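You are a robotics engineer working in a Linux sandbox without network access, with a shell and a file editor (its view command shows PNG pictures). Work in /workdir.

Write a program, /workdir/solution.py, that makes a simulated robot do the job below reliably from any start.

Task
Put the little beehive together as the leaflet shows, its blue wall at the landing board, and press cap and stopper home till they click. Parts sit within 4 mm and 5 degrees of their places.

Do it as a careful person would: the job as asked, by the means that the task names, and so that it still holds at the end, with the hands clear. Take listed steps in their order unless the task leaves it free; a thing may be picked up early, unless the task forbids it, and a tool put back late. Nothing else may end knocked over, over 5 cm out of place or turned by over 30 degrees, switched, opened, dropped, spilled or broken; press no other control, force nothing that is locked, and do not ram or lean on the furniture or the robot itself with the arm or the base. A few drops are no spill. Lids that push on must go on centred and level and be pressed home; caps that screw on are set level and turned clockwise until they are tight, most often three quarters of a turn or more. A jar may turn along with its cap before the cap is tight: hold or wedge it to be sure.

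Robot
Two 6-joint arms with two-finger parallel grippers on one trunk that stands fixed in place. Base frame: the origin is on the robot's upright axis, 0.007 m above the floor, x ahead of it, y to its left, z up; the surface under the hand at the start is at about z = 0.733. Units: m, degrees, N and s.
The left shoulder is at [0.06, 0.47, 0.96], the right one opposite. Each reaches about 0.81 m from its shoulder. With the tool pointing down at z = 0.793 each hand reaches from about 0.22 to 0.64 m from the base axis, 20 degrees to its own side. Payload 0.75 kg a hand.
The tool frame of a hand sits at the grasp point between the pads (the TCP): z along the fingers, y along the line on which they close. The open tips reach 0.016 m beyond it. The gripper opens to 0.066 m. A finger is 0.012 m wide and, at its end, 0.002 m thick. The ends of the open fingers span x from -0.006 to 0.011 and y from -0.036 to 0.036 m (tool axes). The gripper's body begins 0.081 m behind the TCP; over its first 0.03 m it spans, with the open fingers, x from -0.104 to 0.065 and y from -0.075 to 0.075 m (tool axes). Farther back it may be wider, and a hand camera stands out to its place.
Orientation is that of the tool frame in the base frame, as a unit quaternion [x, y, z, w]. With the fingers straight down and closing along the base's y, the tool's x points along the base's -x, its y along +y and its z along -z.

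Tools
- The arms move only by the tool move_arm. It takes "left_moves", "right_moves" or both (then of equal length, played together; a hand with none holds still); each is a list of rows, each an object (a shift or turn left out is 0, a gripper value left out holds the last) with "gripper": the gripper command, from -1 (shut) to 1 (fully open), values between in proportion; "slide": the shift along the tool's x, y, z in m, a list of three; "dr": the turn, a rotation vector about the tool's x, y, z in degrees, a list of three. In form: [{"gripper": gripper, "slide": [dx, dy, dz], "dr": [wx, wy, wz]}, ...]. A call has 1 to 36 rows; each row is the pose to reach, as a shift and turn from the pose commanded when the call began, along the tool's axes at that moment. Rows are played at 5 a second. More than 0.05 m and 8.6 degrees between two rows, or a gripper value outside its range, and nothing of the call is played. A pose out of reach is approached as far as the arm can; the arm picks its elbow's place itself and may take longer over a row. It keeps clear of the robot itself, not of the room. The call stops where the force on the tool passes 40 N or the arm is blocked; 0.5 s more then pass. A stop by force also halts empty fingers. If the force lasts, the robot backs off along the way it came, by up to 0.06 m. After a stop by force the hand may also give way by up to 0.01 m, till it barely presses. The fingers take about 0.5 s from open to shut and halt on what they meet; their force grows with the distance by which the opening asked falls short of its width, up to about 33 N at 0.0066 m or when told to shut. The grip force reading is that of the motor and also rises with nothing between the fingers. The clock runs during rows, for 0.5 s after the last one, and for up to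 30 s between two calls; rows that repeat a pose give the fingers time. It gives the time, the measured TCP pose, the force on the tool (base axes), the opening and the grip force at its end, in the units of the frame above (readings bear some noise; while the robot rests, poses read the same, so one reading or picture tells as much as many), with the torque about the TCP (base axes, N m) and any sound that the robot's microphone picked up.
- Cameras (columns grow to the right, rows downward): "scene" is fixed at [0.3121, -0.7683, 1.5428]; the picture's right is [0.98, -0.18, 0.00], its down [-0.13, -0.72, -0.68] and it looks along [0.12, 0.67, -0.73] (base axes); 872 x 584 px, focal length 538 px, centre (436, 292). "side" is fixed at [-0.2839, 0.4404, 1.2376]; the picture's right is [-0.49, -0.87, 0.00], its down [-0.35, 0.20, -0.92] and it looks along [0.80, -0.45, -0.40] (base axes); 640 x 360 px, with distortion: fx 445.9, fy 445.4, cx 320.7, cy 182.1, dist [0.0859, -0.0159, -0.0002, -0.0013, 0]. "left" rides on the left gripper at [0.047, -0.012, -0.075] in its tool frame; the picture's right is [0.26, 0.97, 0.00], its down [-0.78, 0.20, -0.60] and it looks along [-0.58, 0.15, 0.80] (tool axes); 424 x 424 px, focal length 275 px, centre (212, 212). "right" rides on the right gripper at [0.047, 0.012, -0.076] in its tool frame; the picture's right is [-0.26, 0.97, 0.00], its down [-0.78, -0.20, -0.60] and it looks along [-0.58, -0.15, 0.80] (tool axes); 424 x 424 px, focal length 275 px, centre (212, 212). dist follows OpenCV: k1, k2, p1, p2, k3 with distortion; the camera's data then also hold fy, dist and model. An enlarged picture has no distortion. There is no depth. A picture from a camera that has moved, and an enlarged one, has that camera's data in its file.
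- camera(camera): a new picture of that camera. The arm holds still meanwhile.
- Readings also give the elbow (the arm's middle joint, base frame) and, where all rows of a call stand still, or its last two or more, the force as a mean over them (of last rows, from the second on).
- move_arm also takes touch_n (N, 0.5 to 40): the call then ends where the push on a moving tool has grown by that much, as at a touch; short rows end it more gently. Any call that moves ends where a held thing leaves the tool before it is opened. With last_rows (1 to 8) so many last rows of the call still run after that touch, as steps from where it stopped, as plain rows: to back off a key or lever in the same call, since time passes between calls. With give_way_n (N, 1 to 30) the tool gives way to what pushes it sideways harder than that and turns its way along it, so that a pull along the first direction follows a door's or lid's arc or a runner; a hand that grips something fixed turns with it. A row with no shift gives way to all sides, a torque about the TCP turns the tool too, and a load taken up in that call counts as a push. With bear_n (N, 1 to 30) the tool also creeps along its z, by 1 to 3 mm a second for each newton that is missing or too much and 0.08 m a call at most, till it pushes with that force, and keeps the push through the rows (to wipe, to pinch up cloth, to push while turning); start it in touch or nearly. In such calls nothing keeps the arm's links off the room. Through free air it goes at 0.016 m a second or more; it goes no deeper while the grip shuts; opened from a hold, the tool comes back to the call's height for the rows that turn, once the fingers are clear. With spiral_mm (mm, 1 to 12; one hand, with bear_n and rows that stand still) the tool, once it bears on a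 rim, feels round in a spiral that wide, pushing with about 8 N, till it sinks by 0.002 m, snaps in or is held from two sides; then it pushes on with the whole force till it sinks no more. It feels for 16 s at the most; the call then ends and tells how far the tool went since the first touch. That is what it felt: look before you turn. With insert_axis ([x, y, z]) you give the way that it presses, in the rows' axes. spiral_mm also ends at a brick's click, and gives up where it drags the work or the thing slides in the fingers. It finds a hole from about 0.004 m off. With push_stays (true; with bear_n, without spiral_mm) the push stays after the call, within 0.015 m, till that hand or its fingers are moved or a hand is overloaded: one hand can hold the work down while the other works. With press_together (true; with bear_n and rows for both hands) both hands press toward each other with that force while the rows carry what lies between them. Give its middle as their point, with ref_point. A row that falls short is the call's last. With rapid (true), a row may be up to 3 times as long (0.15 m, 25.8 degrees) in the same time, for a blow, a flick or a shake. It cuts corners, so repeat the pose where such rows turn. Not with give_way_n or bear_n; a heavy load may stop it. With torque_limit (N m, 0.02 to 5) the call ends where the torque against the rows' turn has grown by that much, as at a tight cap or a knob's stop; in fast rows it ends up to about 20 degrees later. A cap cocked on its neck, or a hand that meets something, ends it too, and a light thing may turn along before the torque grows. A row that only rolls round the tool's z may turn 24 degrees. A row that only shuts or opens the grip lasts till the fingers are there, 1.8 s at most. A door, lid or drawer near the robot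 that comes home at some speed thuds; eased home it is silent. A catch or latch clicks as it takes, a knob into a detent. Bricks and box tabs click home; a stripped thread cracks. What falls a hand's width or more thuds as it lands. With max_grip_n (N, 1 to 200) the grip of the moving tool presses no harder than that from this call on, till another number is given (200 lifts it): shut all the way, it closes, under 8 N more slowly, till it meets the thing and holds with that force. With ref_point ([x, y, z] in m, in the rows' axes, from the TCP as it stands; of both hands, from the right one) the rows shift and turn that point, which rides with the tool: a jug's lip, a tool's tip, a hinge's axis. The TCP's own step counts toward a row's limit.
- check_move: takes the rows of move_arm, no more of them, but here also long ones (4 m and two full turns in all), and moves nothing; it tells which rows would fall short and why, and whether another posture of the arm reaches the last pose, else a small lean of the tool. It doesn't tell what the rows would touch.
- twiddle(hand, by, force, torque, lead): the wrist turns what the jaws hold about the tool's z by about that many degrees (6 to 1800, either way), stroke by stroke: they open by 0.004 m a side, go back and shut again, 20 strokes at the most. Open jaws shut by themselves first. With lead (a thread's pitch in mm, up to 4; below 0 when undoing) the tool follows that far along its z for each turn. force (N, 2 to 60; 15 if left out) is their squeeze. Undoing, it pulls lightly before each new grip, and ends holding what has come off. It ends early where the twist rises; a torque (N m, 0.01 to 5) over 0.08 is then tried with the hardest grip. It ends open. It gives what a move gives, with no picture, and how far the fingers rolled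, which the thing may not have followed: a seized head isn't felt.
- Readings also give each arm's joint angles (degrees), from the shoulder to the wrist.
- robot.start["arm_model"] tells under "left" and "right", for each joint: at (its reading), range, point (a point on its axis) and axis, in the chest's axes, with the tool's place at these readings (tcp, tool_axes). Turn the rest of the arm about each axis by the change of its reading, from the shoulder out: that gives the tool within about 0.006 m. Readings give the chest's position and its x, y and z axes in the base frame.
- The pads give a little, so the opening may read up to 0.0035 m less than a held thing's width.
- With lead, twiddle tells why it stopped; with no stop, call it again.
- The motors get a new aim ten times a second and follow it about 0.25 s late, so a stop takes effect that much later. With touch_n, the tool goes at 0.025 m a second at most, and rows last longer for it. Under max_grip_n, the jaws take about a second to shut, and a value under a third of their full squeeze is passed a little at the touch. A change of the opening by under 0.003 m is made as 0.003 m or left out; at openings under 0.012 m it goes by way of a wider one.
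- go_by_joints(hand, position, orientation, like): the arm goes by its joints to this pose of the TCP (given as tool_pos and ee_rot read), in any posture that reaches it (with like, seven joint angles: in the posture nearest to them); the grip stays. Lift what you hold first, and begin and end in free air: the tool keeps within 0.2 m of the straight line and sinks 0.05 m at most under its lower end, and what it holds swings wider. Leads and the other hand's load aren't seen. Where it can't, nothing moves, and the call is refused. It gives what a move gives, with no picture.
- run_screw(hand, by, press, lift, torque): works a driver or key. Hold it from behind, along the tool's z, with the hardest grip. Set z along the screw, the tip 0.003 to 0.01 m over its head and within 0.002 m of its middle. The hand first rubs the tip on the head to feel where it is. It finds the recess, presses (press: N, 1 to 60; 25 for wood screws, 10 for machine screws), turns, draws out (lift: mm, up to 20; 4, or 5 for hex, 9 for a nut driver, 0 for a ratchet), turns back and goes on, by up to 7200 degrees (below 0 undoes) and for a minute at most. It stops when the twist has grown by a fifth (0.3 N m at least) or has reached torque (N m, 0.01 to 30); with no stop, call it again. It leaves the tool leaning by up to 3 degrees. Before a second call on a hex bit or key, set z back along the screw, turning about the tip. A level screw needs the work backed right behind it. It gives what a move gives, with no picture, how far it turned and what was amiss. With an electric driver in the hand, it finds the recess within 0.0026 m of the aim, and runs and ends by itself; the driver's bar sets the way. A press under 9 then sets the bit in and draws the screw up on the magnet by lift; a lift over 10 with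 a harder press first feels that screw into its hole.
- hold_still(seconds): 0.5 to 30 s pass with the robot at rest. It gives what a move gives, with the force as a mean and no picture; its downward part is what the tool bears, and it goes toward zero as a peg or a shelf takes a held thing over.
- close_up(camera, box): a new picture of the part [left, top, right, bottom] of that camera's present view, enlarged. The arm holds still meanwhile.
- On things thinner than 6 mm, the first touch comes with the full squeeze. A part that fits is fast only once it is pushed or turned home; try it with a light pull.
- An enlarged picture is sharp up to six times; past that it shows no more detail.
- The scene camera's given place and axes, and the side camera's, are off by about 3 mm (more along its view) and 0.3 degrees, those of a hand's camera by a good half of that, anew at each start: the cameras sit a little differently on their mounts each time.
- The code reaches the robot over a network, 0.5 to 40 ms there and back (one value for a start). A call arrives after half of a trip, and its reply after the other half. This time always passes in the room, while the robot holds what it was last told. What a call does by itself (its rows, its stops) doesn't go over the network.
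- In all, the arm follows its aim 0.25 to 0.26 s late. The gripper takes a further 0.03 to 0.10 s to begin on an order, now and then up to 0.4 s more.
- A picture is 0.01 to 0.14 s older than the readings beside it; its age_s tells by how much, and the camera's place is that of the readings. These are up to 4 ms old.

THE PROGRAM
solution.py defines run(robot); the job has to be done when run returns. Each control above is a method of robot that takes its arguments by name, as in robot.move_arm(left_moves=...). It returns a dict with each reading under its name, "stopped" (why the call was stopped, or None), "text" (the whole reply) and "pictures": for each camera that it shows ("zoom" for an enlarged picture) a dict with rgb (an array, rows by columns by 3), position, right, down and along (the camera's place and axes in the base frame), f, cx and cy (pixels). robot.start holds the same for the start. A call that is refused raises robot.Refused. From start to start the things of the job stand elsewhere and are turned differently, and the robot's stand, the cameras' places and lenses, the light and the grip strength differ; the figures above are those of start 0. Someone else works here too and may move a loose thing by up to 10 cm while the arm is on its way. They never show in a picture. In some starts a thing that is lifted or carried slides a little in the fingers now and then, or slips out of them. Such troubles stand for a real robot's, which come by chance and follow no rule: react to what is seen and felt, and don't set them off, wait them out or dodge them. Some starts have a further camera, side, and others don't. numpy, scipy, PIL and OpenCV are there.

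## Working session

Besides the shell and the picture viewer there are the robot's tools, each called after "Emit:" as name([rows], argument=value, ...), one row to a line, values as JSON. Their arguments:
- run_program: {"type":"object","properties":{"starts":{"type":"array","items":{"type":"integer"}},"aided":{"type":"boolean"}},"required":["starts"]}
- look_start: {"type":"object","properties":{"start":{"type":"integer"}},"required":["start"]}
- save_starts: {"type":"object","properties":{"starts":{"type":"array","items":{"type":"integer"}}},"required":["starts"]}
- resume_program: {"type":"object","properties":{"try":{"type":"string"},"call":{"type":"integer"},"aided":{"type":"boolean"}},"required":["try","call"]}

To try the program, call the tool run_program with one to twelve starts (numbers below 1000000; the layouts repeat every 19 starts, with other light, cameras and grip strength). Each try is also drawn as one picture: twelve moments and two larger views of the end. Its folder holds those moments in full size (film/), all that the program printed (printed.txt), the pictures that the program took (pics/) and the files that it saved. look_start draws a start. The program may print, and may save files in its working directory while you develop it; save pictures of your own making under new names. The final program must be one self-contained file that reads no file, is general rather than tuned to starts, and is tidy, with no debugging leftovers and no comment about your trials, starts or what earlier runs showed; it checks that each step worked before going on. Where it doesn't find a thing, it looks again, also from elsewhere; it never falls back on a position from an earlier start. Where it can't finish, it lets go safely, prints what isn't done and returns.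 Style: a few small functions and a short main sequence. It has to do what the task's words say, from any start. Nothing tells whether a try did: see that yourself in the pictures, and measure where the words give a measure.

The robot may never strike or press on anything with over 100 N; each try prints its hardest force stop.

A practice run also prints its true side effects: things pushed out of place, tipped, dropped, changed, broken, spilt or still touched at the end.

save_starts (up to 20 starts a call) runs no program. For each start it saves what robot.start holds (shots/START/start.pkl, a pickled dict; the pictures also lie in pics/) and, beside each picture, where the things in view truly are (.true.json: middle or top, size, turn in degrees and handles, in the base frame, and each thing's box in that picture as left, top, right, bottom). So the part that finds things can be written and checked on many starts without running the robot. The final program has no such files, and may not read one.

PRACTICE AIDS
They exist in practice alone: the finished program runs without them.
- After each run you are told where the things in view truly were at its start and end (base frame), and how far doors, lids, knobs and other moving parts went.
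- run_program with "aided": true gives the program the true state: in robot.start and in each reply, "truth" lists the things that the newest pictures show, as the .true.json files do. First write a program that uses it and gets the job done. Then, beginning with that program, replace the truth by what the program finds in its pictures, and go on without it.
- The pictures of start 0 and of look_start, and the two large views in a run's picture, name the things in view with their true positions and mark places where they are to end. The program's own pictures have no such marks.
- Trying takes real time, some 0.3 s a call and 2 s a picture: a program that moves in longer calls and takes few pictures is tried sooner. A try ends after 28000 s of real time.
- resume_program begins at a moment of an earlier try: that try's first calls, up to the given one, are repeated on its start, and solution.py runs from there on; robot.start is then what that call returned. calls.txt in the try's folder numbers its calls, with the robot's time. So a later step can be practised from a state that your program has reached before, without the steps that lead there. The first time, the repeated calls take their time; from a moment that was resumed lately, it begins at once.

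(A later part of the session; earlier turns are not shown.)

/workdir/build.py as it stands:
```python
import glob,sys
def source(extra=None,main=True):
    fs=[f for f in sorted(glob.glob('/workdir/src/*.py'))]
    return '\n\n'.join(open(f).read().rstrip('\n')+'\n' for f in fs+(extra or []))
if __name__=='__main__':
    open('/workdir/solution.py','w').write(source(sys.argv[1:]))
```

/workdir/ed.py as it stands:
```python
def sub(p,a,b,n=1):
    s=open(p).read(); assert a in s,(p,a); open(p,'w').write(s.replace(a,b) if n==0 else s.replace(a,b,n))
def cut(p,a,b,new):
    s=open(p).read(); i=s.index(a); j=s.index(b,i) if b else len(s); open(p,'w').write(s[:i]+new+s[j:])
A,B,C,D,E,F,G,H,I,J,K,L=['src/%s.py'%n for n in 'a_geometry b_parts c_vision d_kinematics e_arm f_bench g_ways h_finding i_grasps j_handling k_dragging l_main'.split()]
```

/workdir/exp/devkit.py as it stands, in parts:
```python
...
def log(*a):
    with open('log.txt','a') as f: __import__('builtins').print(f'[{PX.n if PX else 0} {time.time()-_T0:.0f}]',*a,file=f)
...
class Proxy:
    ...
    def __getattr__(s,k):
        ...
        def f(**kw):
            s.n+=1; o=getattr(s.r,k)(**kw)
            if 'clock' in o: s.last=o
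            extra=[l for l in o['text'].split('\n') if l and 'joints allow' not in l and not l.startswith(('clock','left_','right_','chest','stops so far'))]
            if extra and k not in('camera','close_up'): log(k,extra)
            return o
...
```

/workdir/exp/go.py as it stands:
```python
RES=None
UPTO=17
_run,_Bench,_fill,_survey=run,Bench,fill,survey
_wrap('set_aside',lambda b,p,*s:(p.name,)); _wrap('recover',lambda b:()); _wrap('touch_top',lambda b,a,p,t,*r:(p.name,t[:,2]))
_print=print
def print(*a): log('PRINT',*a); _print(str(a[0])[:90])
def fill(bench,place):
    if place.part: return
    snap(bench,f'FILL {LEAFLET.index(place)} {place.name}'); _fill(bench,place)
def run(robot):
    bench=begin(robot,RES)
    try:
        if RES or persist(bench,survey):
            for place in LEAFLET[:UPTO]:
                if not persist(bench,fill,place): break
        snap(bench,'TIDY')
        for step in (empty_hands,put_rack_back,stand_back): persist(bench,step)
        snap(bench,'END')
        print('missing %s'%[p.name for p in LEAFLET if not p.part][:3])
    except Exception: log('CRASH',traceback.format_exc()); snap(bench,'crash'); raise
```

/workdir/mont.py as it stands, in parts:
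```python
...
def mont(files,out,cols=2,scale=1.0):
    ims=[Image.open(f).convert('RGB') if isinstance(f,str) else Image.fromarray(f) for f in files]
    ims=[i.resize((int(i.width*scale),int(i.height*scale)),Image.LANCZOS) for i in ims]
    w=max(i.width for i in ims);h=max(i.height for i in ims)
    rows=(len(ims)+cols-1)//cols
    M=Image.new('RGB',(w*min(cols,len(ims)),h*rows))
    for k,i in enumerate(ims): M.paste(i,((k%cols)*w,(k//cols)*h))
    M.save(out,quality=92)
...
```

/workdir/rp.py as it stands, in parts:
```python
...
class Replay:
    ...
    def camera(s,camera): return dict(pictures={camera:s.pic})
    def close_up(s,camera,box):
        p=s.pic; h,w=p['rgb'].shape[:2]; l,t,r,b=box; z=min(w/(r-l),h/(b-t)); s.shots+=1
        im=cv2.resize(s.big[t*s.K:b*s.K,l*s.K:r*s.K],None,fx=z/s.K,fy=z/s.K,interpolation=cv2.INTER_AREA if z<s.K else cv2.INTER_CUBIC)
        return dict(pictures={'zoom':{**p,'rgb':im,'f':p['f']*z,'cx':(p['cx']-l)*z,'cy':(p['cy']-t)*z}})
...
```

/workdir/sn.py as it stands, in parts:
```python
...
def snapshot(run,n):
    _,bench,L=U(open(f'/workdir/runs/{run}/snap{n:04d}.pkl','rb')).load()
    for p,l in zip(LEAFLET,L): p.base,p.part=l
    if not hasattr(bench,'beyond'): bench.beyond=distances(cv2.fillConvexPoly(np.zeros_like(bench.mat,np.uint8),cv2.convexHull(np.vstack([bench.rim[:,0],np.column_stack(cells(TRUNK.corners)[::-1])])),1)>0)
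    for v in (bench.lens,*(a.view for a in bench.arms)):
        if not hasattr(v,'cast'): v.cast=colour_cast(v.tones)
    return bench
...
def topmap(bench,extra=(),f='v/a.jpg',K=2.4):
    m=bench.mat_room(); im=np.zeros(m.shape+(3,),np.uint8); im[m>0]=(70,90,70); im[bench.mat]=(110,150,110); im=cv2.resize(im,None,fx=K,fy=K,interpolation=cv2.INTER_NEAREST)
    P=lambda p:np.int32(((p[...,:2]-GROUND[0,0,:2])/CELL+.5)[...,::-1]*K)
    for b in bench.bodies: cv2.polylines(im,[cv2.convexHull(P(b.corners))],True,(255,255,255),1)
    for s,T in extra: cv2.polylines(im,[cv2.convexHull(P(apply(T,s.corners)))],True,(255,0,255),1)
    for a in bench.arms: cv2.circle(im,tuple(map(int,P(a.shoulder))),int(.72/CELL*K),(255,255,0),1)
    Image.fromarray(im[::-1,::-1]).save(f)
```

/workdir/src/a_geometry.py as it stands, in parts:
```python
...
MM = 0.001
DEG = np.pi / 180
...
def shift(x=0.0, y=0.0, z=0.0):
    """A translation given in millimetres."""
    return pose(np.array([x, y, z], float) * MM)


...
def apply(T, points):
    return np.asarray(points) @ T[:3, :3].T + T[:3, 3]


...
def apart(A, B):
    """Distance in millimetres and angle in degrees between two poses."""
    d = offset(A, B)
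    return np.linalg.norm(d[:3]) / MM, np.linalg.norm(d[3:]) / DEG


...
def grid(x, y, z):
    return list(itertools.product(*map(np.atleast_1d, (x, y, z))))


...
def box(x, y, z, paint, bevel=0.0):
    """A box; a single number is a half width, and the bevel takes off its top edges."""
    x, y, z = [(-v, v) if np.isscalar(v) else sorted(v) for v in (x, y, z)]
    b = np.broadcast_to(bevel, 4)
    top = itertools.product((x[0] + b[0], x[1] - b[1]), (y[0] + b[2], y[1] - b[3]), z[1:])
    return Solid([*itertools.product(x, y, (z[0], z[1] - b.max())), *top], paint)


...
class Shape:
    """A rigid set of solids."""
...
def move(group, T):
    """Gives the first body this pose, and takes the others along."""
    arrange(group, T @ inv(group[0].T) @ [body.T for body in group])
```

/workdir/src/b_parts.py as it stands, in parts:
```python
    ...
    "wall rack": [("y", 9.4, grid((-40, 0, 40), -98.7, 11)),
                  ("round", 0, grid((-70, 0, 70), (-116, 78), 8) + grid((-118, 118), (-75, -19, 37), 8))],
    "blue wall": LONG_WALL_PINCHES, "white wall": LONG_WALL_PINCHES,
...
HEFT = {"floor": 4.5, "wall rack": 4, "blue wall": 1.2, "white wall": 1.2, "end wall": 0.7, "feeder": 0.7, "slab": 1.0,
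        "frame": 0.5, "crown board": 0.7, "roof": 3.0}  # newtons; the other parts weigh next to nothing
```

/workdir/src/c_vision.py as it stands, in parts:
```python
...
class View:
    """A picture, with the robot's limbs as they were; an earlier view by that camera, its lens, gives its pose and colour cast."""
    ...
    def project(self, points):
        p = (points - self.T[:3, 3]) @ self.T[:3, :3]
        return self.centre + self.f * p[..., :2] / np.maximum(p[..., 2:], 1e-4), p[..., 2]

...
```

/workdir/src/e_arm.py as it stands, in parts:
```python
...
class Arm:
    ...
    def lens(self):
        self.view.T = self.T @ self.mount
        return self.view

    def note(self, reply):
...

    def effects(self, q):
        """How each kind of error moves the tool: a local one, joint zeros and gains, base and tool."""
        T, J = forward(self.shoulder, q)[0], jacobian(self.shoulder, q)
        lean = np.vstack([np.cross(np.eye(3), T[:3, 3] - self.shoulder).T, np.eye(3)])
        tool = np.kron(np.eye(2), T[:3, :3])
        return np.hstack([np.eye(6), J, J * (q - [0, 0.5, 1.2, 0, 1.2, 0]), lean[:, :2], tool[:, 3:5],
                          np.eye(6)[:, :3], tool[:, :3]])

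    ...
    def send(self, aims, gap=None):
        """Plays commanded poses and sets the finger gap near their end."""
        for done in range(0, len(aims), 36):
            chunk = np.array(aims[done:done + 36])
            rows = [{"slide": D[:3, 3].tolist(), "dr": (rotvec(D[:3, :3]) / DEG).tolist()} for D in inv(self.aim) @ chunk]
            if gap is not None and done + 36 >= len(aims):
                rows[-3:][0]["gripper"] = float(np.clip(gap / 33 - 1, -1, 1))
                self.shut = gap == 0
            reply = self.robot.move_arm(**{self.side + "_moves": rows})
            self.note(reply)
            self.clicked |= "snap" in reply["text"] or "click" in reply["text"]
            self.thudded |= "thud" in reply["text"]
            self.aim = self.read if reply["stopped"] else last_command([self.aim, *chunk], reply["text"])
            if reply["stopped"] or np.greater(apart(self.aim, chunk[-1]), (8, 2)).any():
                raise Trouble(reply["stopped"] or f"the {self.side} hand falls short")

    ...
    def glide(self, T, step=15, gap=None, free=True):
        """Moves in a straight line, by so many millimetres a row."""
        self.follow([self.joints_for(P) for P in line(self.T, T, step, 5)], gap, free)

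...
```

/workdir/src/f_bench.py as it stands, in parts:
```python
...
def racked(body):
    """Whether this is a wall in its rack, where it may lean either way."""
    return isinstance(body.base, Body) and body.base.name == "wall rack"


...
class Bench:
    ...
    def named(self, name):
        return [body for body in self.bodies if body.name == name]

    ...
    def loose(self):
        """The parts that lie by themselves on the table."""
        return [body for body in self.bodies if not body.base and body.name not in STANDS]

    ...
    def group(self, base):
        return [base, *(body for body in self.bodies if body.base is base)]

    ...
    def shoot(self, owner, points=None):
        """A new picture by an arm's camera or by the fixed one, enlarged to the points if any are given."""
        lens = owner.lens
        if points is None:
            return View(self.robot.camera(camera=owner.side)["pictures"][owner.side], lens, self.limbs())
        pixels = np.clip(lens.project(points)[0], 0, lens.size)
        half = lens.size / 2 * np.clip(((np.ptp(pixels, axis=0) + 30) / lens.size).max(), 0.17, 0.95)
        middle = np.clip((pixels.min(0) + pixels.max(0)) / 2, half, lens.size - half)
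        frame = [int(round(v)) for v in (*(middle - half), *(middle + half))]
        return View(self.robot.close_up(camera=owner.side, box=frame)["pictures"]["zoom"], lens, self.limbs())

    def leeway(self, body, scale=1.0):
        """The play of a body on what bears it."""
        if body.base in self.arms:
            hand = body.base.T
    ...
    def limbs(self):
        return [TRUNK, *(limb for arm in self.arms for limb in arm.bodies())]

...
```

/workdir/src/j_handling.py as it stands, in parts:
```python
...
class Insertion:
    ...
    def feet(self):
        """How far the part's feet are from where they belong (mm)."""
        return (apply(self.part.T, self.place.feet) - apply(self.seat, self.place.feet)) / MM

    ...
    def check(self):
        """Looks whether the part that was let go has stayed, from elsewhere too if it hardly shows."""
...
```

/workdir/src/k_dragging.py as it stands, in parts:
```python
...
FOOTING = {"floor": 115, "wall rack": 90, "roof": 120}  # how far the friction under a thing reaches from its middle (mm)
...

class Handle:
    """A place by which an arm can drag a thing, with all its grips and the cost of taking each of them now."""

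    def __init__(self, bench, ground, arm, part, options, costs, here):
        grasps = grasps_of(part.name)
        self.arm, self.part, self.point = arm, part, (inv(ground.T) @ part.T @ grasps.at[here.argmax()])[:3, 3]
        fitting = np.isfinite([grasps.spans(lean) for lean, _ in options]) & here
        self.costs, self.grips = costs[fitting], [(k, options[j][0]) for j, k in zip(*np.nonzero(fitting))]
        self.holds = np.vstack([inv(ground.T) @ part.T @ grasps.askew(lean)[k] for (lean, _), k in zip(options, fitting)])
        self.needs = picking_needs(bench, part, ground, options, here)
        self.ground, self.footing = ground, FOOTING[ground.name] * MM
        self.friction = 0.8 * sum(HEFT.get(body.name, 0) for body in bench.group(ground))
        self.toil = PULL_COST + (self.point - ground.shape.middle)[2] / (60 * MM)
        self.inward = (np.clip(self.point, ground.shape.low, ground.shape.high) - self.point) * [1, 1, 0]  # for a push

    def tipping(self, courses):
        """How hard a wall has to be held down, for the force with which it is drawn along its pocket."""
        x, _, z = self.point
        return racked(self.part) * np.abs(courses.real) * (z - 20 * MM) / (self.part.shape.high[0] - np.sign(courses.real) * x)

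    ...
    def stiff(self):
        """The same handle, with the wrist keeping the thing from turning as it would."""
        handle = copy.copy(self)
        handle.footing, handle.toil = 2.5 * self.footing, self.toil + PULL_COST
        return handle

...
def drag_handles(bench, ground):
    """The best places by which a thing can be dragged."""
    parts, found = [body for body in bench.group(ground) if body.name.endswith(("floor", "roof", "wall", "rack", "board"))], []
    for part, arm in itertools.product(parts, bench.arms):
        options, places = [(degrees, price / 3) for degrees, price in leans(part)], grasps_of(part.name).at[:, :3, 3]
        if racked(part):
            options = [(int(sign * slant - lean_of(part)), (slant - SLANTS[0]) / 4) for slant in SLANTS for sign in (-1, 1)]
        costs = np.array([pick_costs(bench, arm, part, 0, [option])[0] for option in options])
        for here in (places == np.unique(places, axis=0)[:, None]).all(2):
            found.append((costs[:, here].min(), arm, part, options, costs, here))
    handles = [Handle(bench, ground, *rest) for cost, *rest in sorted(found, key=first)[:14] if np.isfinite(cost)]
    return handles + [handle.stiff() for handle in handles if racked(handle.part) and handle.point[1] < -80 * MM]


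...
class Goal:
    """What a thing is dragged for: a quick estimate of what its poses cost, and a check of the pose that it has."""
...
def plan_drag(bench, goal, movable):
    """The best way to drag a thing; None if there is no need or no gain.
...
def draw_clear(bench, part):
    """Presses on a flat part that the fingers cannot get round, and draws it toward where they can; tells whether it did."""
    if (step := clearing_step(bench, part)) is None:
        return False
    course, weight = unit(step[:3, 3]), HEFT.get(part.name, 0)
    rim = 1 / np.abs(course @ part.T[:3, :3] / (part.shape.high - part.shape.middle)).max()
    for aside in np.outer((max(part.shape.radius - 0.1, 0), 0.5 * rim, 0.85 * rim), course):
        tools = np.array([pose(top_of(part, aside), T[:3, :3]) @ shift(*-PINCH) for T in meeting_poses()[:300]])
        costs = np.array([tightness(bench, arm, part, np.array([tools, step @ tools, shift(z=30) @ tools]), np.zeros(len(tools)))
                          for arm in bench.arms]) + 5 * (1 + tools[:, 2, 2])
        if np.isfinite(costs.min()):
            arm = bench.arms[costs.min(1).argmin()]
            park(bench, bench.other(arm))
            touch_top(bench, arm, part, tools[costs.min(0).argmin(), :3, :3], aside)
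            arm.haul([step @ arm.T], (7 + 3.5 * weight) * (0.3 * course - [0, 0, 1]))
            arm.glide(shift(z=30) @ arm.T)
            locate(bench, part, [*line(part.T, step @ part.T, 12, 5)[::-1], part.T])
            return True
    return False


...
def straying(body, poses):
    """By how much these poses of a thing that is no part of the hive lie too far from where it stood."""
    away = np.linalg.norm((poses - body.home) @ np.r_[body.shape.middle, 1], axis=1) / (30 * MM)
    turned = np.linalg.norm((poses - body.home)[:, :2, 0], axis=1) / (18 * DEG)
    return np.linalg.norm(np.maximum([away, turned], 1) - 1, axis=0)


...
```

```bash
cd /workdir && cat > /tmp/ed1.py <<'E'
from ed import *
sub(E,'''            self.note(reply)
            self.clicked |= "snap" in reply["text"] or "click" in reply["text"]
            self.thudded |= "thud" in reply["text"]
''','''            self.note(reply)
            self.listen(reply)
''')
sub(E,'''    def effects(self, q):''','''    def listen(self, reply):
        self.clicked |= "snap" in reply["text"] or "click" in reply["text"]
        self.thudded |= "thud" in reply["text"]

    def effects(self, q):''')
sub(F,'''        lens = owner.lens
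        if points is None:
            return View(self.robot.camera(camera=owner.side)["pictures"][owner.side], lens, self.limbs())
        pixels = np.clip(lens.project(points)[0], 0, lens.size)
        half = lens.size / 2 * np.clip(((np.ptp(pixels, axis=0) + 30) / lens.size).max(), 0.17, 0.95)
        middle = np.clip((pixels.min(0) + pixels.max(0)) / 2, half, lens.size - half)
        frame = [int(round(v)) for v in (*(middle - half), *(middle + half))]
        return View(self.robot.close_up(camera=owner.side, box=frame)["pictures"]["zoom"], lens, self.limbs())
''','''        lens = owner.lens
        if points is None:
            reply = self.robot.camera(camera=owner.side)
        else:
            pixels = np.clip(lens.project(points)[0], 0, lens.size)
            half = lens.size / 2 * np.clip(((np.ptp(pixels, axis=0) + 30) / lens.size).max(), 0.17, 0.95)
            middle = np.clip((pixels.min(0) + pixels.max(0)) / 2, half, lens.size - half)
            reply = self.robot.close_up(camera=owner.side, box=[int(round(v)) for v in (*(middle - half), *(middle + half))])
        for arm in self.arms:
            arm.listen(reply)
        return View(reply["pictures"][owner.side if points is None else "zoom"], lens, self.limbs())
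''')
sub(J,'''        arm.glide(shift(z=30) @ arm.T)
    log('   SEATED\'''','''        arm.glide(shift(z=30) @ arm.T)
        way.check()
        arm.clicked |= abs(way.feet()[:, 2].mean()) < 0.6  # it lies as low as only a part that has snapped does
    log('   SEATED\'''')
sub('exp/devkit.py',"if extra and k not in('camera','close_up'): log(k,extra)","if extra and (k not in('camera','close_up') or 'heard' in o['text']): log(k,extra)")
E
PYTHONPATH=$PYTHONPATH:/workdir python3 /tmp/ed1.py; grep -n "clicked\|thudded" src/*.py; n=$(grep -n "SNAP TIDY" runs/045_start163/log.txt | head -1 | cut -d: -f1); sed -n "$n,\$p" runs/045_start163/log.txt | grep  "PINCH\|stage\|drag plan\|PRINT\|DRAGGED" | cut -c1-170
```

```text
src/e_arm.py:55:        self.clicked = self.thudded = self.shut = False
src/e_arm.py:85:        self.clicked |= "snap" in reply["text"] or "click" in reply["text"]
src/e_arm.py:86:        self.thudded |= "thud" in reply["text"]
src/j_handling.py:173:        if arm.clicked or np.linalg.norm(arm.force) > limit:
src/j_handling.py:232:            if arm.clicked or self.feet()[:, 2].max() < mouth - 3.2 and np.abs(self.feet()[:, :2]).max() < 4:
src/j_handling.py:245:            if arm.clicked or height < 1.2 * drop + 3 + 3 * self.place.clicks or beyond == 12:
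src/j_handling.py:253:        if self.arm.thudded:
src/j_handling.py:273:    part.base, arm.thudded, attitude = place.base, False, arm.T[:3, :3]
src/j_handling.py:276:    if place.clicks and not arm.clicked:
src/j_handling.py:281:        arm.clicked |= abs(way.feet()[:, 2].mean()) < 0.6  # it lies as low as only a part that has snapped does
src/j_handling.py:282:    log('   SEATED', part.name, (inv(way.seat) @ part.T)[:3, 3] * 1e3, offset(way.seat, part.T)[3:] / DEG, arm.clicked)
src/j_handling.py:283:    if not place.holds(part) or place.clicks and not arm.clicked:
src/l_main.py:8:        if arm.clicked:
src/l_main.py:55:    if not place.holds(part) or place.clicks and not any(arm.clicked for arm in bench.arms):
src/l_main.py:64:        arm.clicked = False
[2453 3035]    drag plan wall rack merit 65.7 from 119.4 [138.   23.6 -27.7] 7 of 16 try 10 18957 []
[2453 3035] PINCH right wall rack lean 5 at [  0.  -98.2  11. ] z [-0.5  0.1 -0.9] y [ 0.  -1.  -0.1] 9.4 q [ 41.8  53.6  65.6  25.1  36.4 -56.9]
[2475 3059]    stage [ 33.7 -23.7  14.2] went [ 32.8 -18.9  14.3] footing 0.09 crept [ 0.6 -0.2  0.7]
[2481 3068]    stage [39.8  9.4 -5.1] went [43.4  7.7 -4.1] footing 0.09 crept [-1.1 -0.1  0.7]
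[2490 3076]    DRAGGED [ 3.3  0.1 -0.   0.   0.   2. ]
[2490 3078]    drag plan wall rack merit 65.5 from 100.8 [ 61.7  37.2 -33.4] 5 of 9 try 9 13299 []
[2491 3081] PINCH left wall rack lean 30 at [  0.  -96.5  12.3] z [ 0.5  0.4 -0.8] y [0.  0.9 0.5] 18.4 q [-45.1  61.3  54.9  -5.9  22.6  57.2]
[2516 3104]    stage [25.6  3.1 -2.2] went [27.3 -0.6 -1.4] footing 0.09 crept [ 0.1 -0.5  2.7]
[2517 3106] PRINT stopped in row 4 (left hand): the held thing left the tool; the commanded pose is now the measured one
[2527 3117]    drag plan wall rack merit 49.5 from 92.0 [ 30.5  71.4 -36.4] 7 of 26 try 7 10034 []
[2527 3117] PINCH right wall rack lean 20 at [ 40.  -96.8  11.7] z [-0.3  0.3 -0.9] y [ 0.  -0.9 -0.3] 15.4 q [ 35.2  65.6  39.3   1.   50.3 -57. ]
[2552 3143]    stage [-50.1  -7.9  -8.7] went [-38.2 -17.4  -7.3] footing 0.09 crept [-1.  -0.5  7.7]
[2560 3155]    stage [-47.8  -9.3  -3.5] went [-44.9 -11.3  -4.2] footing 0.09 crept [ 0.1 -0.2  4.9]
[2569 3163]    DRAGGED [ 4.5 -8.4 -0.2  0.   0.  -4.2]
[2569 3164]    drag plan wall rack merit 68.0 from 121.6 [ 65.5  76.5 -53.4] 9 of 14 try 4 13282 []
[2570 3167] PINCH left wall rack lean 30 at [-40.  -96.1  12.5] z [ 0.   0.5 -0.9] y [ 0.  -0.9 -0.5] 18.4 q [ -51.4   61.4   49.6   25.1   47.6 -142.5]
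[2588 3181] PRINT stopped in row 4 (left hand): the held thing left the tool; the commanded pose is now the measured one
[2598 3193]    drag plan wall rack merit 74.4 from 121.0 [ 61.5  64.9 -35.2] 3 of 14 try 11 15910 []
[2598 3193] PINCH right wall rack lean 15 at [ 40.  -97.2  11.4] z [ 0.   0.3 -1. ] y [ 0.  -1.  -0.3] 12.4 q [ 43.2  60.5  47.5 -14.   64.5 -27.5]
[2620 3215]    stage [39.5  0.   7.4] went [50.2 -1.9  7. ] footing 0.09 crept [-1.   0.1  3.5]
[2629 3223]    DRAGGED [12.5 -2.8  0.3  0.   0.  -0.5]
[2629 3224]    drag plan wall rack merit 78.6 from 111.0 [ -2.8  62.3 -54.8] 2 of 12 try 11 10785 []
[2629 3224] PINCH right wall rack lean 30 at [ 40.  -96.1  12.5] z [ 0.   0.5 -0.9] y [ 0.  -0.9 -0.5] 18.4 q [ 41.9  60.1  52.4 -29.3  50.8 -25.4]
[2643 3236] PRINT stopped in row 5 (right hand): the held thing left the tool; the commanded pose is now the measured one
[2653 3247]    drag plan wall rack merit 72.9 from 108.8 [  7.4  79.4 -10.8] 6 of 6 try 6 9938 []
[2653 3247] PINCH right wall rack lean 0 at [118. -19.   8.] z [-0.4  0.2 -0.9] y [-0.5 -0.9  0. ] 0.0 q [ 20.1  60.7  51.5  22.3  43.8 -44.5]
[2673 3267]    stage [ 0.9 39.4 -5.3] went [ 3.9 37.1 -0.6] footing 0.09 crept [ 1.4 -8.8  2.9]
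[2679 3275]    stage [-0.3 44.4 -7.7] went [ 4.3 45.9 -3.3] footing 0.09 crept [  2.7 -22.7  -0.9]
[2687 3282]    DRAGGED [ 0.2  5.  -0.7  0.   0.   6.5]
[2687 3283]    drag plan wall rack merit 45.6 from 71.9 [ 39.   33.1 -23.5] 4 of 6 try 19 11804 []
[2688 3287] PINCH left wall rack lean 30 at [ 40.  -96.2  12.4] z [ 0.3  0.5 -0.8] y [ 0.  -0.9 -0.5] 18.4 q [ -42.5   66.    41.7    1.6   39.1 -116.9]
[2704 3300] PRINT stopped in row 8 (left hand): the held thing left the tool; the commanded pose is now the measured one
[2714 3312] PRINT missing ['cap', 'roof']
```

```bash
cd /workdir && ls runs/045_start163 | grep -v "^look\|^snap"; cat > st.py <<'E'
"""python3 st.py RUN: how far the stands ended from where they stood (own estimates)"""
from sn import *
for d in sorted(glob.glob(f'/workdir/runs/{sys.argv[1]}_start*')):
    S=sorted(glob.glob(d+'/snap*.pkl')); run=d.split('/')[-1]
    a,b=[snapshot(run,int(f[-8:-4])) for f in (S[0],S[-1])]
    print(run,*['%s %.0fmm %.0fdeg;'%(n,np.linalg.norm(x.middle-y.middle)*1e3,apart(x.T,y.T)[1]) for n in ('wall rack','frame rack','holder') for x,y in zip(a.named(n),b.named(n))])
E
export OMP_NUM_THREADS=1 OPENBLAS_NUM_THREADS=1; for r in 040 042 044 045; do python3 st.py $r; done
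```

```text
calls.txt
film
film.png
follow.pkl
log.txt
pics
printed.txt
solution.py
040_start136 wall rack 32mm 9deg; frame rack 3mm 1deg; holder 2mm 0deg;
040_start137 wall rack 1mm 0deg; frame rack 2mm 0deg; holder 2mm 1deg;
040_start138 wall rack 19mm 17deg; frame rack 4mm 0deg; holder 3mm 0deg;
040_start139 wall rack 25mm 13deg; frame rack 3mm 0deg; holder 4mm 0deg;
040_start140 wall rack 2mm 1deg; frame rack 1mm 0deg; holder 1mm 0deg;
040_start141 wall rack 39mm 17deg; frame rack 2mm 0deg; holder 4mm 3deg;
040_start142 wall rack 133mm 56deg; frame rack 4mm 0deg; holder 4mm 0deg;
042_start143 wall rack 35mm 15deg; frame rack 2mm 0deg; holder 3mm 1deg;
042_start144 wall rack 2mm 0deg; frame rack 3mm 0deg; holder 0mm 0deg;
042_start145 wall rack 4mm 1deg; holder 2mm 0deg;
042_start146 wall rack 3mm 0deg; frame rack 2mm 0deg; holder 1mm 0deg;
042_start147 wall rack 136mm 42deg; frame rack 2mm 0deg; holder 1mm 0deg;
042_start148 wall rack 27mm 19deg; frame rack 1mm 1deg; holder 1mm 0deg;
042_start149 wall rack 32mm 14deg; frame rack 2mm 0deg; holder 2mm 0deg;
044_start150 wall rack 32mm 15deg; frame rack 6mm 1deg; holder 6mm 0deg;
044_start151 wall rack 2mm 0deg; frame rack 3mm 0deg; holder 8mm 1deg;
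044_start152 wall rack 1mm 0deg; frame rack 2mm 0deg; holder 1mm 0deg;
044_start153 wall rack 2mm 0deg; frame rack 3mm 0deg; holder 2mm 0deg;
044_start154 wall rack 27mm 6deg; frame rack 3mm 0deg; holder 2mm 0deg;
044_start155 wall rack 29mm 4deg; frame rack 1mm 0deg; holder 3mm 0deg;
044_start156 wall rack 1mm 0deg; frame rack 1mm 0deg; holder 1mm 0deg;
045_start157 wall rack 26mm 13deg; frame rack 0mm 0deg; holder 1mm 0deg;
045_start158 wall rack 18mm 16deg; frame rack 1mm 0deg; holder 1mm 0deg;
045_start159 wall rack 2mm 0deg; frame rack 1mm 0deg; holder 1mm 0deg;
045_start160 wall rack 25mm 12deg; frame rack 1mm 0deg; holder 6mm 4deg;
045_start161 wall rack 25mm 2deg; frame rack 1mm 0deg; holder 1mm 0deg;
045_start162 wall rack 30mm 13deg; frame rack 2mm 0deg; holder 1mm 0deg;
045_start163 wall rack 130mm 18deg; frame rack 1mm 1deg; holder 3mm 2deg;
```

```bash
cd /workdir && python3 build.py exp/devkit.py exp/go.py; for r in 040_start142 042_start147; do n=$(grep -n "SNAP TIDY" runs/$r/log.txt | head -1 | cut -d: -f1); grep "drag plan wall" runs/$r/log.txt | head -4; sed -n "$n,\$p" runs/$r/log.txt | grep  "SNAP\|PINCH\|stage\|drag plan\|PRINT\|DRAGGED" | cut -c1-170; done; cat > /tmp/e.py <<'E'
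from sn import *
import subprocess
ims=[]
for run in ('040_start142','042_start147','045_start163'):
    n=int(subprocess.getoutput(f'grep "SNAP TIDY" /workdir/runs/{run}/log.txt').split()[0][1:])
    b=snapshot(run,n); r=b.named('wall rack')[0]
    topmap(b,[(r.shape,r.home),(Shape([box(40,(-103,-94),(0,20),'brown')]),r.home),(Shape([box(40,(-103,-94),(0,20),'brown')]),r.T)],K=1.3); ims.append(np.array(Image.open('v/a.jpg')))
mont(ims,'v/a.jpg',2,1)
E
export OMP_NUM_THREADS=1 OPENBLAS_NUM_THREADS=1; PYTHONPATH=$PYTHONPATH:/workdir python3 /tmp/e.py
```

```text
[106 204]    drag plan wall rack merit 12.8 from 36.0 [-48.2  -1.2   3.6] 2 of 4 try 10 56464 []
[138 275]    drag plan wall rack merit 6.8 from 35.1 [ 24.8 101.8 -67.2] 15 of 15 try 32 66925 ['feeder']
[1778 2189]    drag plan wall rack merit 29.4 from 78.1 [-35.6 -77.1  54.1] 13 of 13 try 0 10461 []
[1778 2188] SNAP TIDY call 1778 clock 1533.7
[1778 2189]    drag plan wall rack merit 29.4 from 78.1 [-35.6 -77.1  54.1] 13 of 13 try 0 10461 []
[1779 2192] PINCH left wall rack lean 0 at [ 40.  -98.7  11. ] z [ 0.  0. -1.] y [ 0. -1.  0.] 9.4 q [-24.3  59.7  50.5  -0.   69.8 -37.6]
[1793 2202] PRINT the fingers do not get round the wall rack
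[1804 2214] SNAP END call 1804 clock 1563.3
[1804 2214] PRINT missing []
[83 128]    drag plan wall rack merit 17.6 from 157.8 [ -33.8 -130.    44.3] 13 of 13 try 2 10739 []
[361 467]    drag plan wall rack merit 17.2 from 158.1 [ -33.4 -124.4   42.9] 12 of 12 try 1 7380 []
[1753 2071] SNAP TIDY call 1753 clock 1570.1
[1754 2075] SNAP END call 1754 clock 1578.3
[1754 2075] PRINT missing []
```

View /workdir/v/a.jpg

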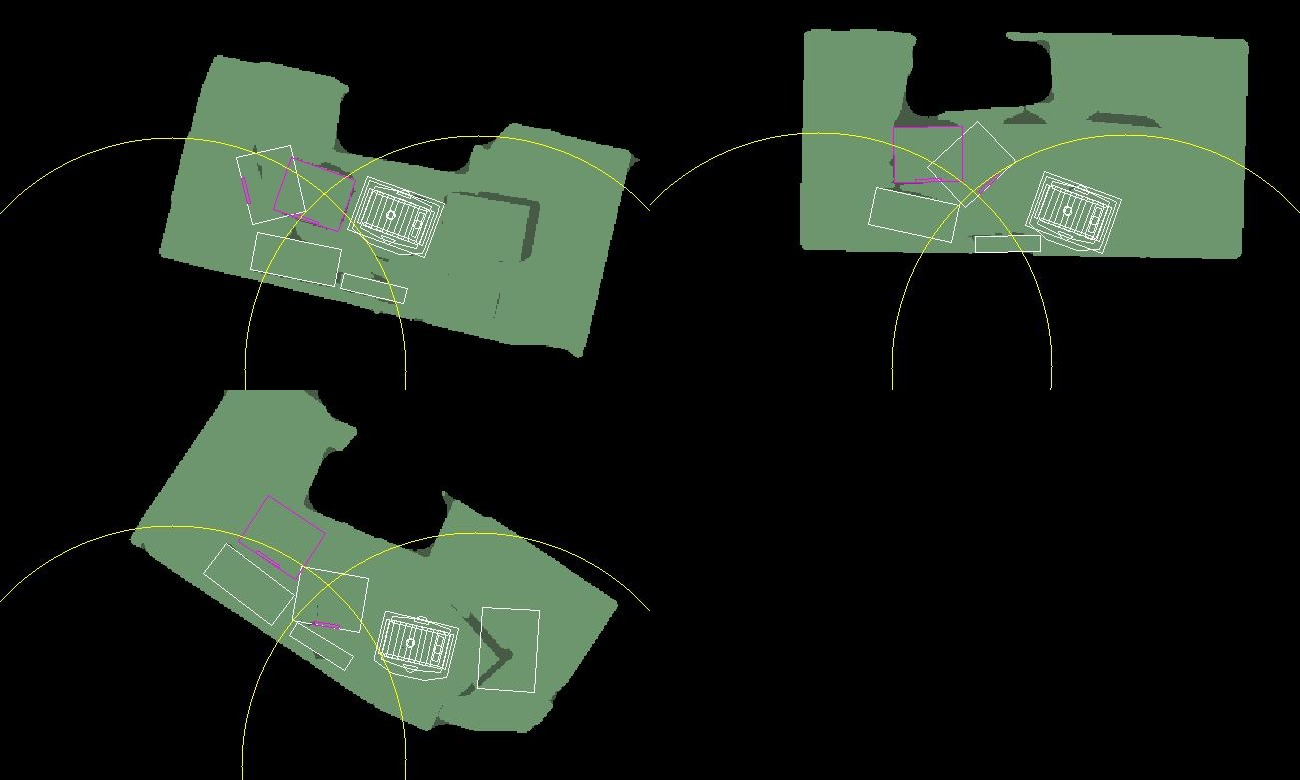

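```bash
cd /workdir && cat > /tmp/e.py <<'E'
from sn import *
import subprocess,time
for run in ('040_start142','042_start147','045_start163'):
    n=int(subprocess.getoutput(f'grep "SNAP TIDY" /workdir/runs/{run}/log.txt').split()[0][1:])
    for urg in (1,4):
        b=snapshot(run,n); r=b.named('wall rack')[0]; b.urgency=urg
        print(run,urg)
        if urg==1: print([(h.arm.side,*np.int32(h.point[:2]*1e3),round(h.costs.min(),1)) for h in drag_handles(b,r)])
        goal=Goal(r, lambda poses: np.interp(straying(r, poses), (0, 0.3, 20), (0, 25, 300)), 24)
        for i in range(6):
            p=plan_drag(b,goal,b.loose())
            if not p: break
            h=p[0][0]; print('      ',h.arm.side,h.point*1e3,p[0][2],h.footing)
            r.T=p[1][p[2]-1]
        print('   end',np.linalg.norm(r.middle-apply(r.home,r.shape.middle))*1e3,apart(r.T,r.home)[1])
E
export OMP_NUM_THREADS=1 OPENBLAS_NUM_THREADS=1; PYTHONPATH=$PYTHONPATH:/workdir python3 /tmp/e.py | sed 's/np.int32//g; s/np.float64//g'
```

```text
040_start142 1
[('left', (39), (-98), (3.9))]
   drag plan wall rack merit 29.4 from 78.1 [-35.6 -77.1  54.1] 13 of 13 try 0 10461 []
       left [ 40.  -98.7  11. ] 0 0.09
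   drag plan wall rack merit 0.0 from 29.4 [  6.1 -19.4   7.1] 2 of 2 try 0 3457 []
       left [-40.  -98.7  11. ] 0 0.09
   end 26.650282222008318 3.728403317481951
040_start142 4
   drag plan wall rack merit 26.0 from 78.1 [-38.7 -87.9  48.9] 23 of 23 try 0 10461 []
       left [ 40.  -98.7  11. ] 0 0.09
   drag plan wall rack merit 0.0 from 26.0 [  7.5 -12.5   1. ] 1 of 1 try 0 2960 []
       left [-40.  -98.7  11. ] 0 0.09
   end 26.455071532034346 7.5684162789682246
042_start147 1
[('left', (-118), (-19), (0.7)), ('left', (-118), (36), (1.0)), ('right', (-70), (-116), (1.7)), ('left', (-70), (-116), (2.4)), ('right', (0), (-116), (4.0)), ('right', (-40), (-98), (11.5))]
   end 135.99375320744238 42.25196316206389
042_start147 4
   end 135.99375320744238 42.25196316206389
045_start163 1
[('right', (39), (-98), (0.0)), ('right', (0), (-98), (0.2)), ('left', (0), (-98), (0.2)), ('right', (69), (-115), (0.3)), ('left', (-118), (-74), (0.5)), ('right', (-40), (-98), (0.5)), ('left', (0), (-115), (0.7)), ('left', (39), (-98), (0.7)), ('right', (0), (-115), (0.8)), ('left', (69), (-115), (0.9)), ('left', (-118), (37), (1.5)), ('left', (-40), (-98), (2.1)), ('right', (117), (-18), (3.4)), ('right', (117), (37), (4.2))]
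   drag plan wall rack merit 65.7 from 119.4 [138.   23.6 -27.7] 7 of 16 try 10 18957 []
       right [ -0.  -98.7  11. ] 5 0.09
   drag plan wall rack merit 64.2 from 101.3 [ 66.   38.2 -36.8] 12 of 21 try 13 13783 []
       right [ 40.  -98.7  11. ] 20 0.09
   drag plan wall rack merit 56.7 from 104.7 [ 70.9  62.9 -35.5] 3 of 13 try 6 12329 []
       right [ 40.  -98.7  11. ] 15 0.09
   drag plan wall rack merit 59.5 from 96.4 [ 42.3  52.3 -37.2] 2 of 9 try 9 9085 []
       right [ 40.  -98.7  11. ] 5 0.09
   drag plan wall rack merit 61.3 from 89.3 [ 32.3  38.3 -32.8] 8 of 8 try 11 8875 []
       left [-40.  -98.7  11. ] 35 0.09
   end 116.99539162971537 11.05270528315047
045_start163 4
   drag plan wall rack merit 67.7 from 119.4 [120.9  25.7 -32.2] 5 of 15 try 11 18957 []
       right [ -0.  -98.7  11. ] 5 0.09
   drag plan wall rack merit 51.0 from 102.5 [ 85.5  61.4 -36.9] 3 of 12 try 6 16445 []
       right [ 40.  -98.7  11. ] 20 0.09
   drag plan wall rack merit 52.2 from 88.2 [ 54.   45.4 -33.1] 3 of 9 try 12 12341 []
       right [ 40.  -98.7  11. ] 20 0.09
   drag plan wall rack merit 57.2 from 75.3 [ 38.8  16.3 -20.7] 5 of 5 try 16 9579 []
       left [ -0.  -98.7  11. ] 35 0.09
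   drag plan wall rack merit 48.8 from 57.2 [-2.6 17.7 -8.4] 2 of 2 try 7 3869 []
       left [  0.  -98.7  11. ] 35 0.09
   drag plan wall rack merit 39.2 from 48.8 [ 6.  17.4 -8.1] 2 of 2 try 5 4000 []
       left [-40.  -98.7  11. ] 35 0.09
   end 69.28464684983611 21.202740492665946
```

```bash
cd /workdir && sed -n '/^def pull/,/^def ease_back/p' src/k_dragging.py; grep -h -B1 -A4 "hauled" runs/044_start153/log.txt runs/045_start159/log.txt | grep -A4 "gap 0.0" | cut -c1-170; grep -h "hauled\|stage" runs/045_start163/log.txt | tail -24 | cut -c1-170
```

```text
def pull(handle, way, holds, lead):
    """Takes a thing through some poses by the first of the holds that reaches; gives its likely pose and the joints' next lead."""
    arm, point = handle.arm, apply(holds[0], PINCH * MM)
    start, (begin, end) = spots(arm.T, PINCH * MM), spots(way[[0, -1]], point)
    tools = pose(np.array([(start - begin).real, (start - begin).imag, 0])) @ way[1:] @ holds[:, None]
    tools = tools[np.argmin(np.maximum(np.linalg.norm(wrists(tools) - arm.shoulder, axis=2).max(1), 0.59))]
    slid = np.diff(spots(way[[0, -1]], handle.ground.shape.centre))[0]
    push = handle.friction * slid / np.sqrt(abs(slid * (end - begin)))
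    press = 0.5 * handle.tipping(push / (way[0, :2, 0] @ [1, 1j]))
    short = arm.haul(tools, np.array([push.real, push.imag, -press]), lead)
    return trail(handle, point, begin + spots(arm.T, PINCH * MM) - start)[-1], np.clip(0.8 * lead + 0.7 * short, -2 * DEG, 2 * DEG)


def ease_back(bench, arm, wall, k, tool):
[1357 1501]    hauled [ -4.5  -2.6 -17.5] read [10.2  6.6 13.7] gap 0.0 short [ 6.2  3.1 -0.7  0.8 -1.  -0.7]
[1361 1505] look roof 0.42/286 moved [-96.  -55.6   0.4   0.    0.   -0.7] 2 views all 0.44 cpu 0.9
[1365 1507] look roof 0.42/671 moved [-0.6 -0.2 -0.1  0.   0.  -0.1] 4 views all 0.43 cpu 0.4
[1368 1509] look roof 0.43/538 moved [-0.1 -0.1 -0.1  0.   0.  -0. ] 3 views all 0.44 cpu 0.3
[1368 1509] PINCH right roof lean 0 at [14.  0. 55.] z [-0.7  0.  -0.7] y [ 0. -1. -0.] 15.2 q [  19.4   58.1   53.6   48.3   70.2 -101.2]
--
[1571 1678]    hauled [ -5.2   0.  -17.5] read [11.3  0.  14.9] gap 0.0 short [ 3.7 -4.2 -0.1 -0.4 -0.8  0. ]
[1577 1683] look roof 0.51/597 moved [-55.8  10.4  -0.3   0.    0.    8.2] 4 views all 0.54 cpu 1.7
[1580 1686] look roof 0.50/453 moved [0.  0.4 0.  0.  0.  0.2] 3 views all 0.54 cpu 0.9
[1583 1688] look roof 0.50/454 moved [0.  0.1 0.  0.  0.  0. ] 3 views all 0.54 cpu 0.9
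[1583 1688] PINCH right roof lean 0 at [ 0.  0. 55.] z [-0.3  0.  -1. ] y [ 0. -1. -0.] 15.2 q [ -8.   55.3  50.1 -15.1  70.4  75.6]
[425 637]    hauled [-5.  -3.  -1.2] read [12.  -1.9  1.5] gap 9.7 short [-10.6 -10.8  -3.2   0.3   0.   -1.4]
[433 658]    stage [-31.1 -17.9   3.5] went [-22.3  -2.6   5.4] footing 0.22499999999999998 crept [ 0.3 -7.3  0.9]
[434 664]    hauled [-5.3 -2.7 -1. ] read [17.  -8.3  1.7] gap 9.1 short [-2.6 -2.  -1.8  0.4  0.3 -0.9]
[442 687]    stage [-45.1 -21.5   4.5] went [-42.1 -14.2   6.5] footing 0.22499999999999998 crept [ 1.3 -6.5  4.6]
[443 691]    hauled [-5.4 -2.5 -0.8] read [17.2 -9.5  1.9] gap 9.2 short [-1.4  1.2 -4.7  0.4  0.3  0.2]
[451 712]    stage [-39.7 -17.4   3.5] went [-37.6 -14.    5.2] footing 0.22499999999999998 crept [ 1.  -4.6  3.2]
[477 753]    hauled [-2.4  3.7 -1.1] read [-10.7 -16.9   3.2] gap 9.0 short [ 3.5 -6.2 -1.7 -0.  -0.4 -1.6]
[485 777]    stage [-16.2  18.8 -18.5] went [-21.4  25.  -16.2] footing 0.09 crept [-2.7 -0.1  3.5]
[2468 3050]    hauled [ 2.1 -1.8  0. ] read [-14.   -4.9   2.1] gap 8.7 short [ 1.1 -3.5 -0.3 -0.4  0.1  0. ]
[2475 3059]    stage [ 33.7 -23.7  14.2] went [ 32.8 -18.9  14.3] footing 0.09 crept [ 0.6 -0.2  0.7]
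[2476 3062]    hauled [3.  0.8 0. ] read [-8.8 -6.   2.5] gap 9.5 short [-3.2  1.7  0.5 -0.1 -0.4  0.7]
[2481 3068]    stage [39.8  9.4 -5.1] went [43.4  7.7 -4.1] footing 0.09 crept [-1.1 -0.1  0.7]
[2508 3094]    hauled [3.1 0.5 0. ] read [-13.    5.7   1.9] gap 14.0 short [ 1.7  4.9 -1.7  0.9 -0.8 -0.7]
[2516 3104]    stage [25.6  3.1 -2.2] went [27.3 -0.6 -1.4] footing 0.09 crept [ 0.1 -0.5  2.7]
[2544 3133]    hauled [-3.  -0.3  0. ] read [15.8  6.9  2.3] gap 9.7 short [-8.9 11.7 -7.3  0.2  0.4  0.7]
[2552 3143]    stage [-50.1  -7.9  -8.7] went [-38.2 -17.4  -7.3] footing 0.09 crept [-1.  -0.5  7.7]
[2553 3147]    hauled [-3.1 -0.5  0. ] read [14.9  5.8  2.6] gap 8.7 short [-2.5  2.4 -5.4 -0.2  0.3  0.7]
[2560 3155]    stage [-47.8  -9.3  -3.5] went [-44.9 -11.3  -4.2] footing 0.09 crept [ 0.1 -0.2  4.9]
[2613 3208]    hauled [ 3.  -0.2  0. ] read [-14.9 -10.   -2.1] gap 10.5 short [-7.   1.1 -3.2  0.1  0.3  0.8]
[2620 3215]    stage [39.5  0.   7.4] went [50.2 -1.9  7. ] footing 0.09 crept [-1.   0.1  3.5]
[2668 3262]    hauled [0.1 3.1 0. ] read [-14.4  -9.3   2.2] gap 0.0 short [-3.8  1.  -1.6 -0.   0.4  0.3]
[2673 3267]    stage [ 0.9 39.4 -5.3] went [ 3.9 37.1 -0.6] footing 0.09 crept [ 1.4 -8.8  2.9]
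[2674 3270]    hauled [0. 3. 0.] read [-14.8 -11.    1.6] gap 0.0 short [ 0.7  0.9 -0.1 -0.1  0.1  0.2]
[2679 3275]    stage [-0.3 44.4 -7.7] went [ 4.3 45.9 -3.3] footing 0.09 crept [  2.7 -22.7  -0.9]
```

```bash
cd /workdir && cat > /tmp/ed1.py <<'E'
from ed import *
sub(B,'''("round", 0, grid((-70, 0, 70), (-116, 78), 8) + grid((-118, 118), (-75, -19, 37), 8))],''',
 '''("round", 0, grid((-70, 0, 70), (-116, 78), 8) + grid((-118, 118), (-75, -19, 37), 8) + grid((-78, 78), (-75, 25), 25))],''')
sub(K,'''        self.ground, self.footing = ground, FOOTING[ground.name] * MM
        self.friction = 0.8 * sum(HEFT.get(body.name, 0) for body in bench.group(ground))
''','''        weight = sum(HEFT.get(body.name, 0) for body in bench.group(ground))
        self.press = traction(weight) * (part is ground and self.point[2] > ground.shape.high[2])
        self.ground, self.footing = ground, FOOTING[ground.name] * MM * (2.5 if self.press else 1)
        self.friction = max(0.8 * weight, 0.3 * self.press)
''')
sub(K,'''class Handle:''','''def traction(weight):
    """How hard the finger tips have to press on a thing of this weight to draw it along."""
    return 7 + 3.5 * weight


class Handle:''')
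sub(K,"(7 + 3.5 * weight) * (0.3 * course","traction(weight) * (0.3 * course")
sub(K,"    press = 0.5 * handle.tipping(","    press = handle.press + 0.5 * handle.tipping(")
sub(K,'''    return handles + [handle.stiff() for handle in handles if racked(handle.part) and handle.point[1] < -80 * MM]''',
'''    handles += [handle.stiff() for handle in handles if racked(handle.part) and handle.point[1] < -80 * MM]
    return [handle for handle in handles if handle.press < 25]''')
E
PYTHONPATH=$PYTHONPATH:/workdir python3 /tmp/ed1.py && python3 build.py exp/devkit.py exp/go.py; cat > t21.py <<'E'
"""offline put-back of the rack"""
from sn import *
import subprocess,time
def cost1(r,poses): return np.interp(straying(r, poses), (0, 0.3, 20), (0, 25, 300))
def cost2(r,poses):
    turned = np.linalg.norm((poses - r.home)[:, :2, 0], axis=1)/DEG
    return cost1(r,poses)+turned*(straying(r,poses)>0)
runs=sys.argv[1:] or ('040_start142','042_start147','045_start163')
if len(runs)>3: G['log']=lambda *a:0
for run in runs:
    o=subprocess.getoutput(f'grep "SNAP TIDY" /workdir/runs/{run}/log.txt')
    if not o: continue
    n=int(o.split()[0][1:])
    for urg,f in ((1,cost1),(3,cost2)):
        b=snapshot(run,n); b.urgency=urg
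        if not b.named('wall rack'): continue
        r=b.named('wall rack')[0]
        if r.home is None or not straying(r,r.T[None])[0]: continue
        goal=Goal(r, lambda poses: f(r,poses), 24); out=[]; t=time.time()
        for i in range(8):
            p=plan_drag(b,goal,b.loose())
            if not p: break
            h=p[0][0]; out.append('%s%s%d'%(h.arm.side[0],np.int32(np.rint(h.point*1e3)),p[0][2]))
            move(b.group(r),p[1][p[2]-1])
        print(run,urg,'end %.0f %.0f'%(np.linalg.norm(r.middle-apply(r.home,r.shape.middle))*1e3,apart(r.T,r.home)[1]),'%.0fs'%(time.time()-t),*out,flush=True)
E
export OMP_NUM_THREADS=1 OPENBLAS_NUM_THREADS=1; python3 t21.py
```

```text
   drag plan wall rack merit 29.6 from 78.1 [-27.1 -75.4  48.6] 12 of 12 try 0 25150 []
   drag plan wall rack merit 0.0 from 29.6 [ -7.4 -25.1   2.2] 2 of 2 try 0 23308 []
040_start142 1 end 28 7 4s l[ 40 -99  11]0 l[ 78 -75  25]0
   drag plan wall rack merit 34.2 from 133.2 [-35.1 -69.5  55.7] 12 of 12 try 1 25150 []
   drag plan wall rack merit 0.0 from 34.2 [  6.8 -24.    2.7] 2 of 2 try 0 24603 []
040_start142 3 end 29 1 3s l[ 40 -99  11]0 l[ 78 -75  25]0
   drag plan wall rack merit 51.4 from 73.3 [22.9 43.4 -5.3] 4 of 4 try 0 8486 []
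042_start147 1 end 88 37 3s l[-78 -75  25]0
   drag plan wall rack merit 87.7 from 114.6 [22.9 43.4 -5.3] 4 of 4 try 2 8486 []
042_start147 3 end 88 37 3s l[-78 -75  25]0
   drag plan wall rack merit 0.0 from 119.4 [164.1 126.3 -20.3] 17 of 19 try 0 18065 []
   drag plan wall rack merit 0.0 from 32.6 [13.8 23.3 -1.9] 2 of 2 try 0 6665 []
045_start163 1 end 28 3 3s l[-78 -75  25]0 l[-78 -75  25]0
   drag plan wall rack merit 0.0 from 142.7 [164.1 126.3 -20.3] 17 of 19 try 0 18065 []
   drag plan wall rack merit 0.0 from 37.4 [13.8 23.3 -1.9] 2 of 2 try 0 6665 []
045_start163 3 end 28 3 3s l[-78 -75  25]0 l[-78 -75  25]0
```

```bash
cd /workdir && export OMP_NUM_THREADS=1 OPENBLAS_NUM_THREADS=1; (python3 t21.py $(cd runs; ls -d 03[569]_start* 040_start*) > /tmp/m1.txt 2>&1 & python3 t21.py $(cd runs; ls -d 04[245]_start*) > /tmp/m2.txt 2>&1; wait); cat /tmp/m1.txt /tmp/m2.txt | cut -c1-200
```

```text
035_start122 1 end 31 12 0s
035_start122 3 end 29 17 3s l[-40 -99  11]0
035_start123 1 end 39 3 0s
035_start123 3 end 29 9 1s l[ 40 -99  11]20
035_start124 1 end 32 13 0s
035_start124 3 end 25 18 1s l[ 40 -99  11]-5
035_start125 1 end 114 49 2s
035_start125 3 end 114 49 1s
036_start132 1 end 113 77 4s l[-78 -75  25]0
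036_start132 3 end 113 77 3s l[-78 -75  25]0
036_start135 1 end 29 13 1s r[ 40 -99  11]0
036_start135 3 end 29 13 1s r[ 40 -99  11]0
039_start125 1 end 30 24 9s r[ 78 -75  25]0 r[ 78 -75  25]0 l[ 78 -75  25]0 l[ 78 -75  25]0 l[ 78 -75  25]0
039_start125 3 end 29 23 9s r[ 78 -75  25]0 r[ 78 -75  25]0 r[ 78 -75  25]0 l[ 78 -75  25]0 l[ 78 -75  25]0
039_start129 1 end 7 18 1s l[ 40 -99  11]10
039_start129 3 end 7 18 1s l[ 40 -99  11]10
040_start136 1 end 28 8 1s l[  0 -99  11]0
040_start136 3 end 28 8 1s l[  0 -99  11]0
040_start138 1 end 29 14 1s l[ 40 -99  11]0
040_start138 3 end 29 14 1s l[ 40 -99  11]0
040_start139 1 end 29 10 1s l[ 40 -99  11]0
040_start139 3 end 29 10 1s l[ 40 -99  11]0
040_start141 1 end 38 17 0s
040_start141 3 end 28 13 1s l[  0 -99  11]0
040_start142 1 end 28 7 3s l[ 40 -99  11]0 l[ 78 -75  25]0
040_start142 3 end 29 1 3s l[ 40 -99  11]0 l[ 78 -75  25]0
042_start143 1 end 35 15 0s
042_start143 3 end 25 13 3s l[-78 -75  25]0
042_start147 1 end 88 37 3s l[-78 -75  25]0
042_start147 3 end 88 37 3s l[-78 -75  25]0
042_start148 1 end 24 15 1s l[ 40 -99  11]10
042_start148 3 end 24 15 1s l[ 40 -99  11]10
042_start149 1 end 32 14 0s
042_start149 3 end 25 10 2s l[-40 -99  11]0
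044_start150 1 end 32 15 0s
044_start150 3 end 26 10 2s l[-40 -99  11]0
044_start154 1 end 26 13 1s r[ 78 -75  25]0
044_start154 3 end 26 13 1s r[ 78 -75  25]0
044_start155 1 end 30 2 1s l[-40 -99  11]0
044_start155 3 end 30 2 1s l[-40 -99  11]0
045_start157 1 end 29 13 1s l[  0 -99  11]0
045_start157 3 end 29 13 1s l[  0 -99  11]0
045_start158 1 end 29 16 1s l[  0 -99  11]0
045_start158 3 end 29 16 1s l[  0 -99  11]0
045_start161 1 end 28 0 1s l[ 40 -99  11]10
045_start161 3 end 28 0 1s l[ 40 -99  11]10
045_start162 1 end 30 13 0s
045_start162 3 end 23 9 1s l[-40 -99  11]0
045_start163 1 end 28 3 3s l[-78 -75  25]0 l[-78 -75  25]0
045_start163 3 end 28 3 3s l[-78 -75  25]0 l[-78 -75  25]0
```

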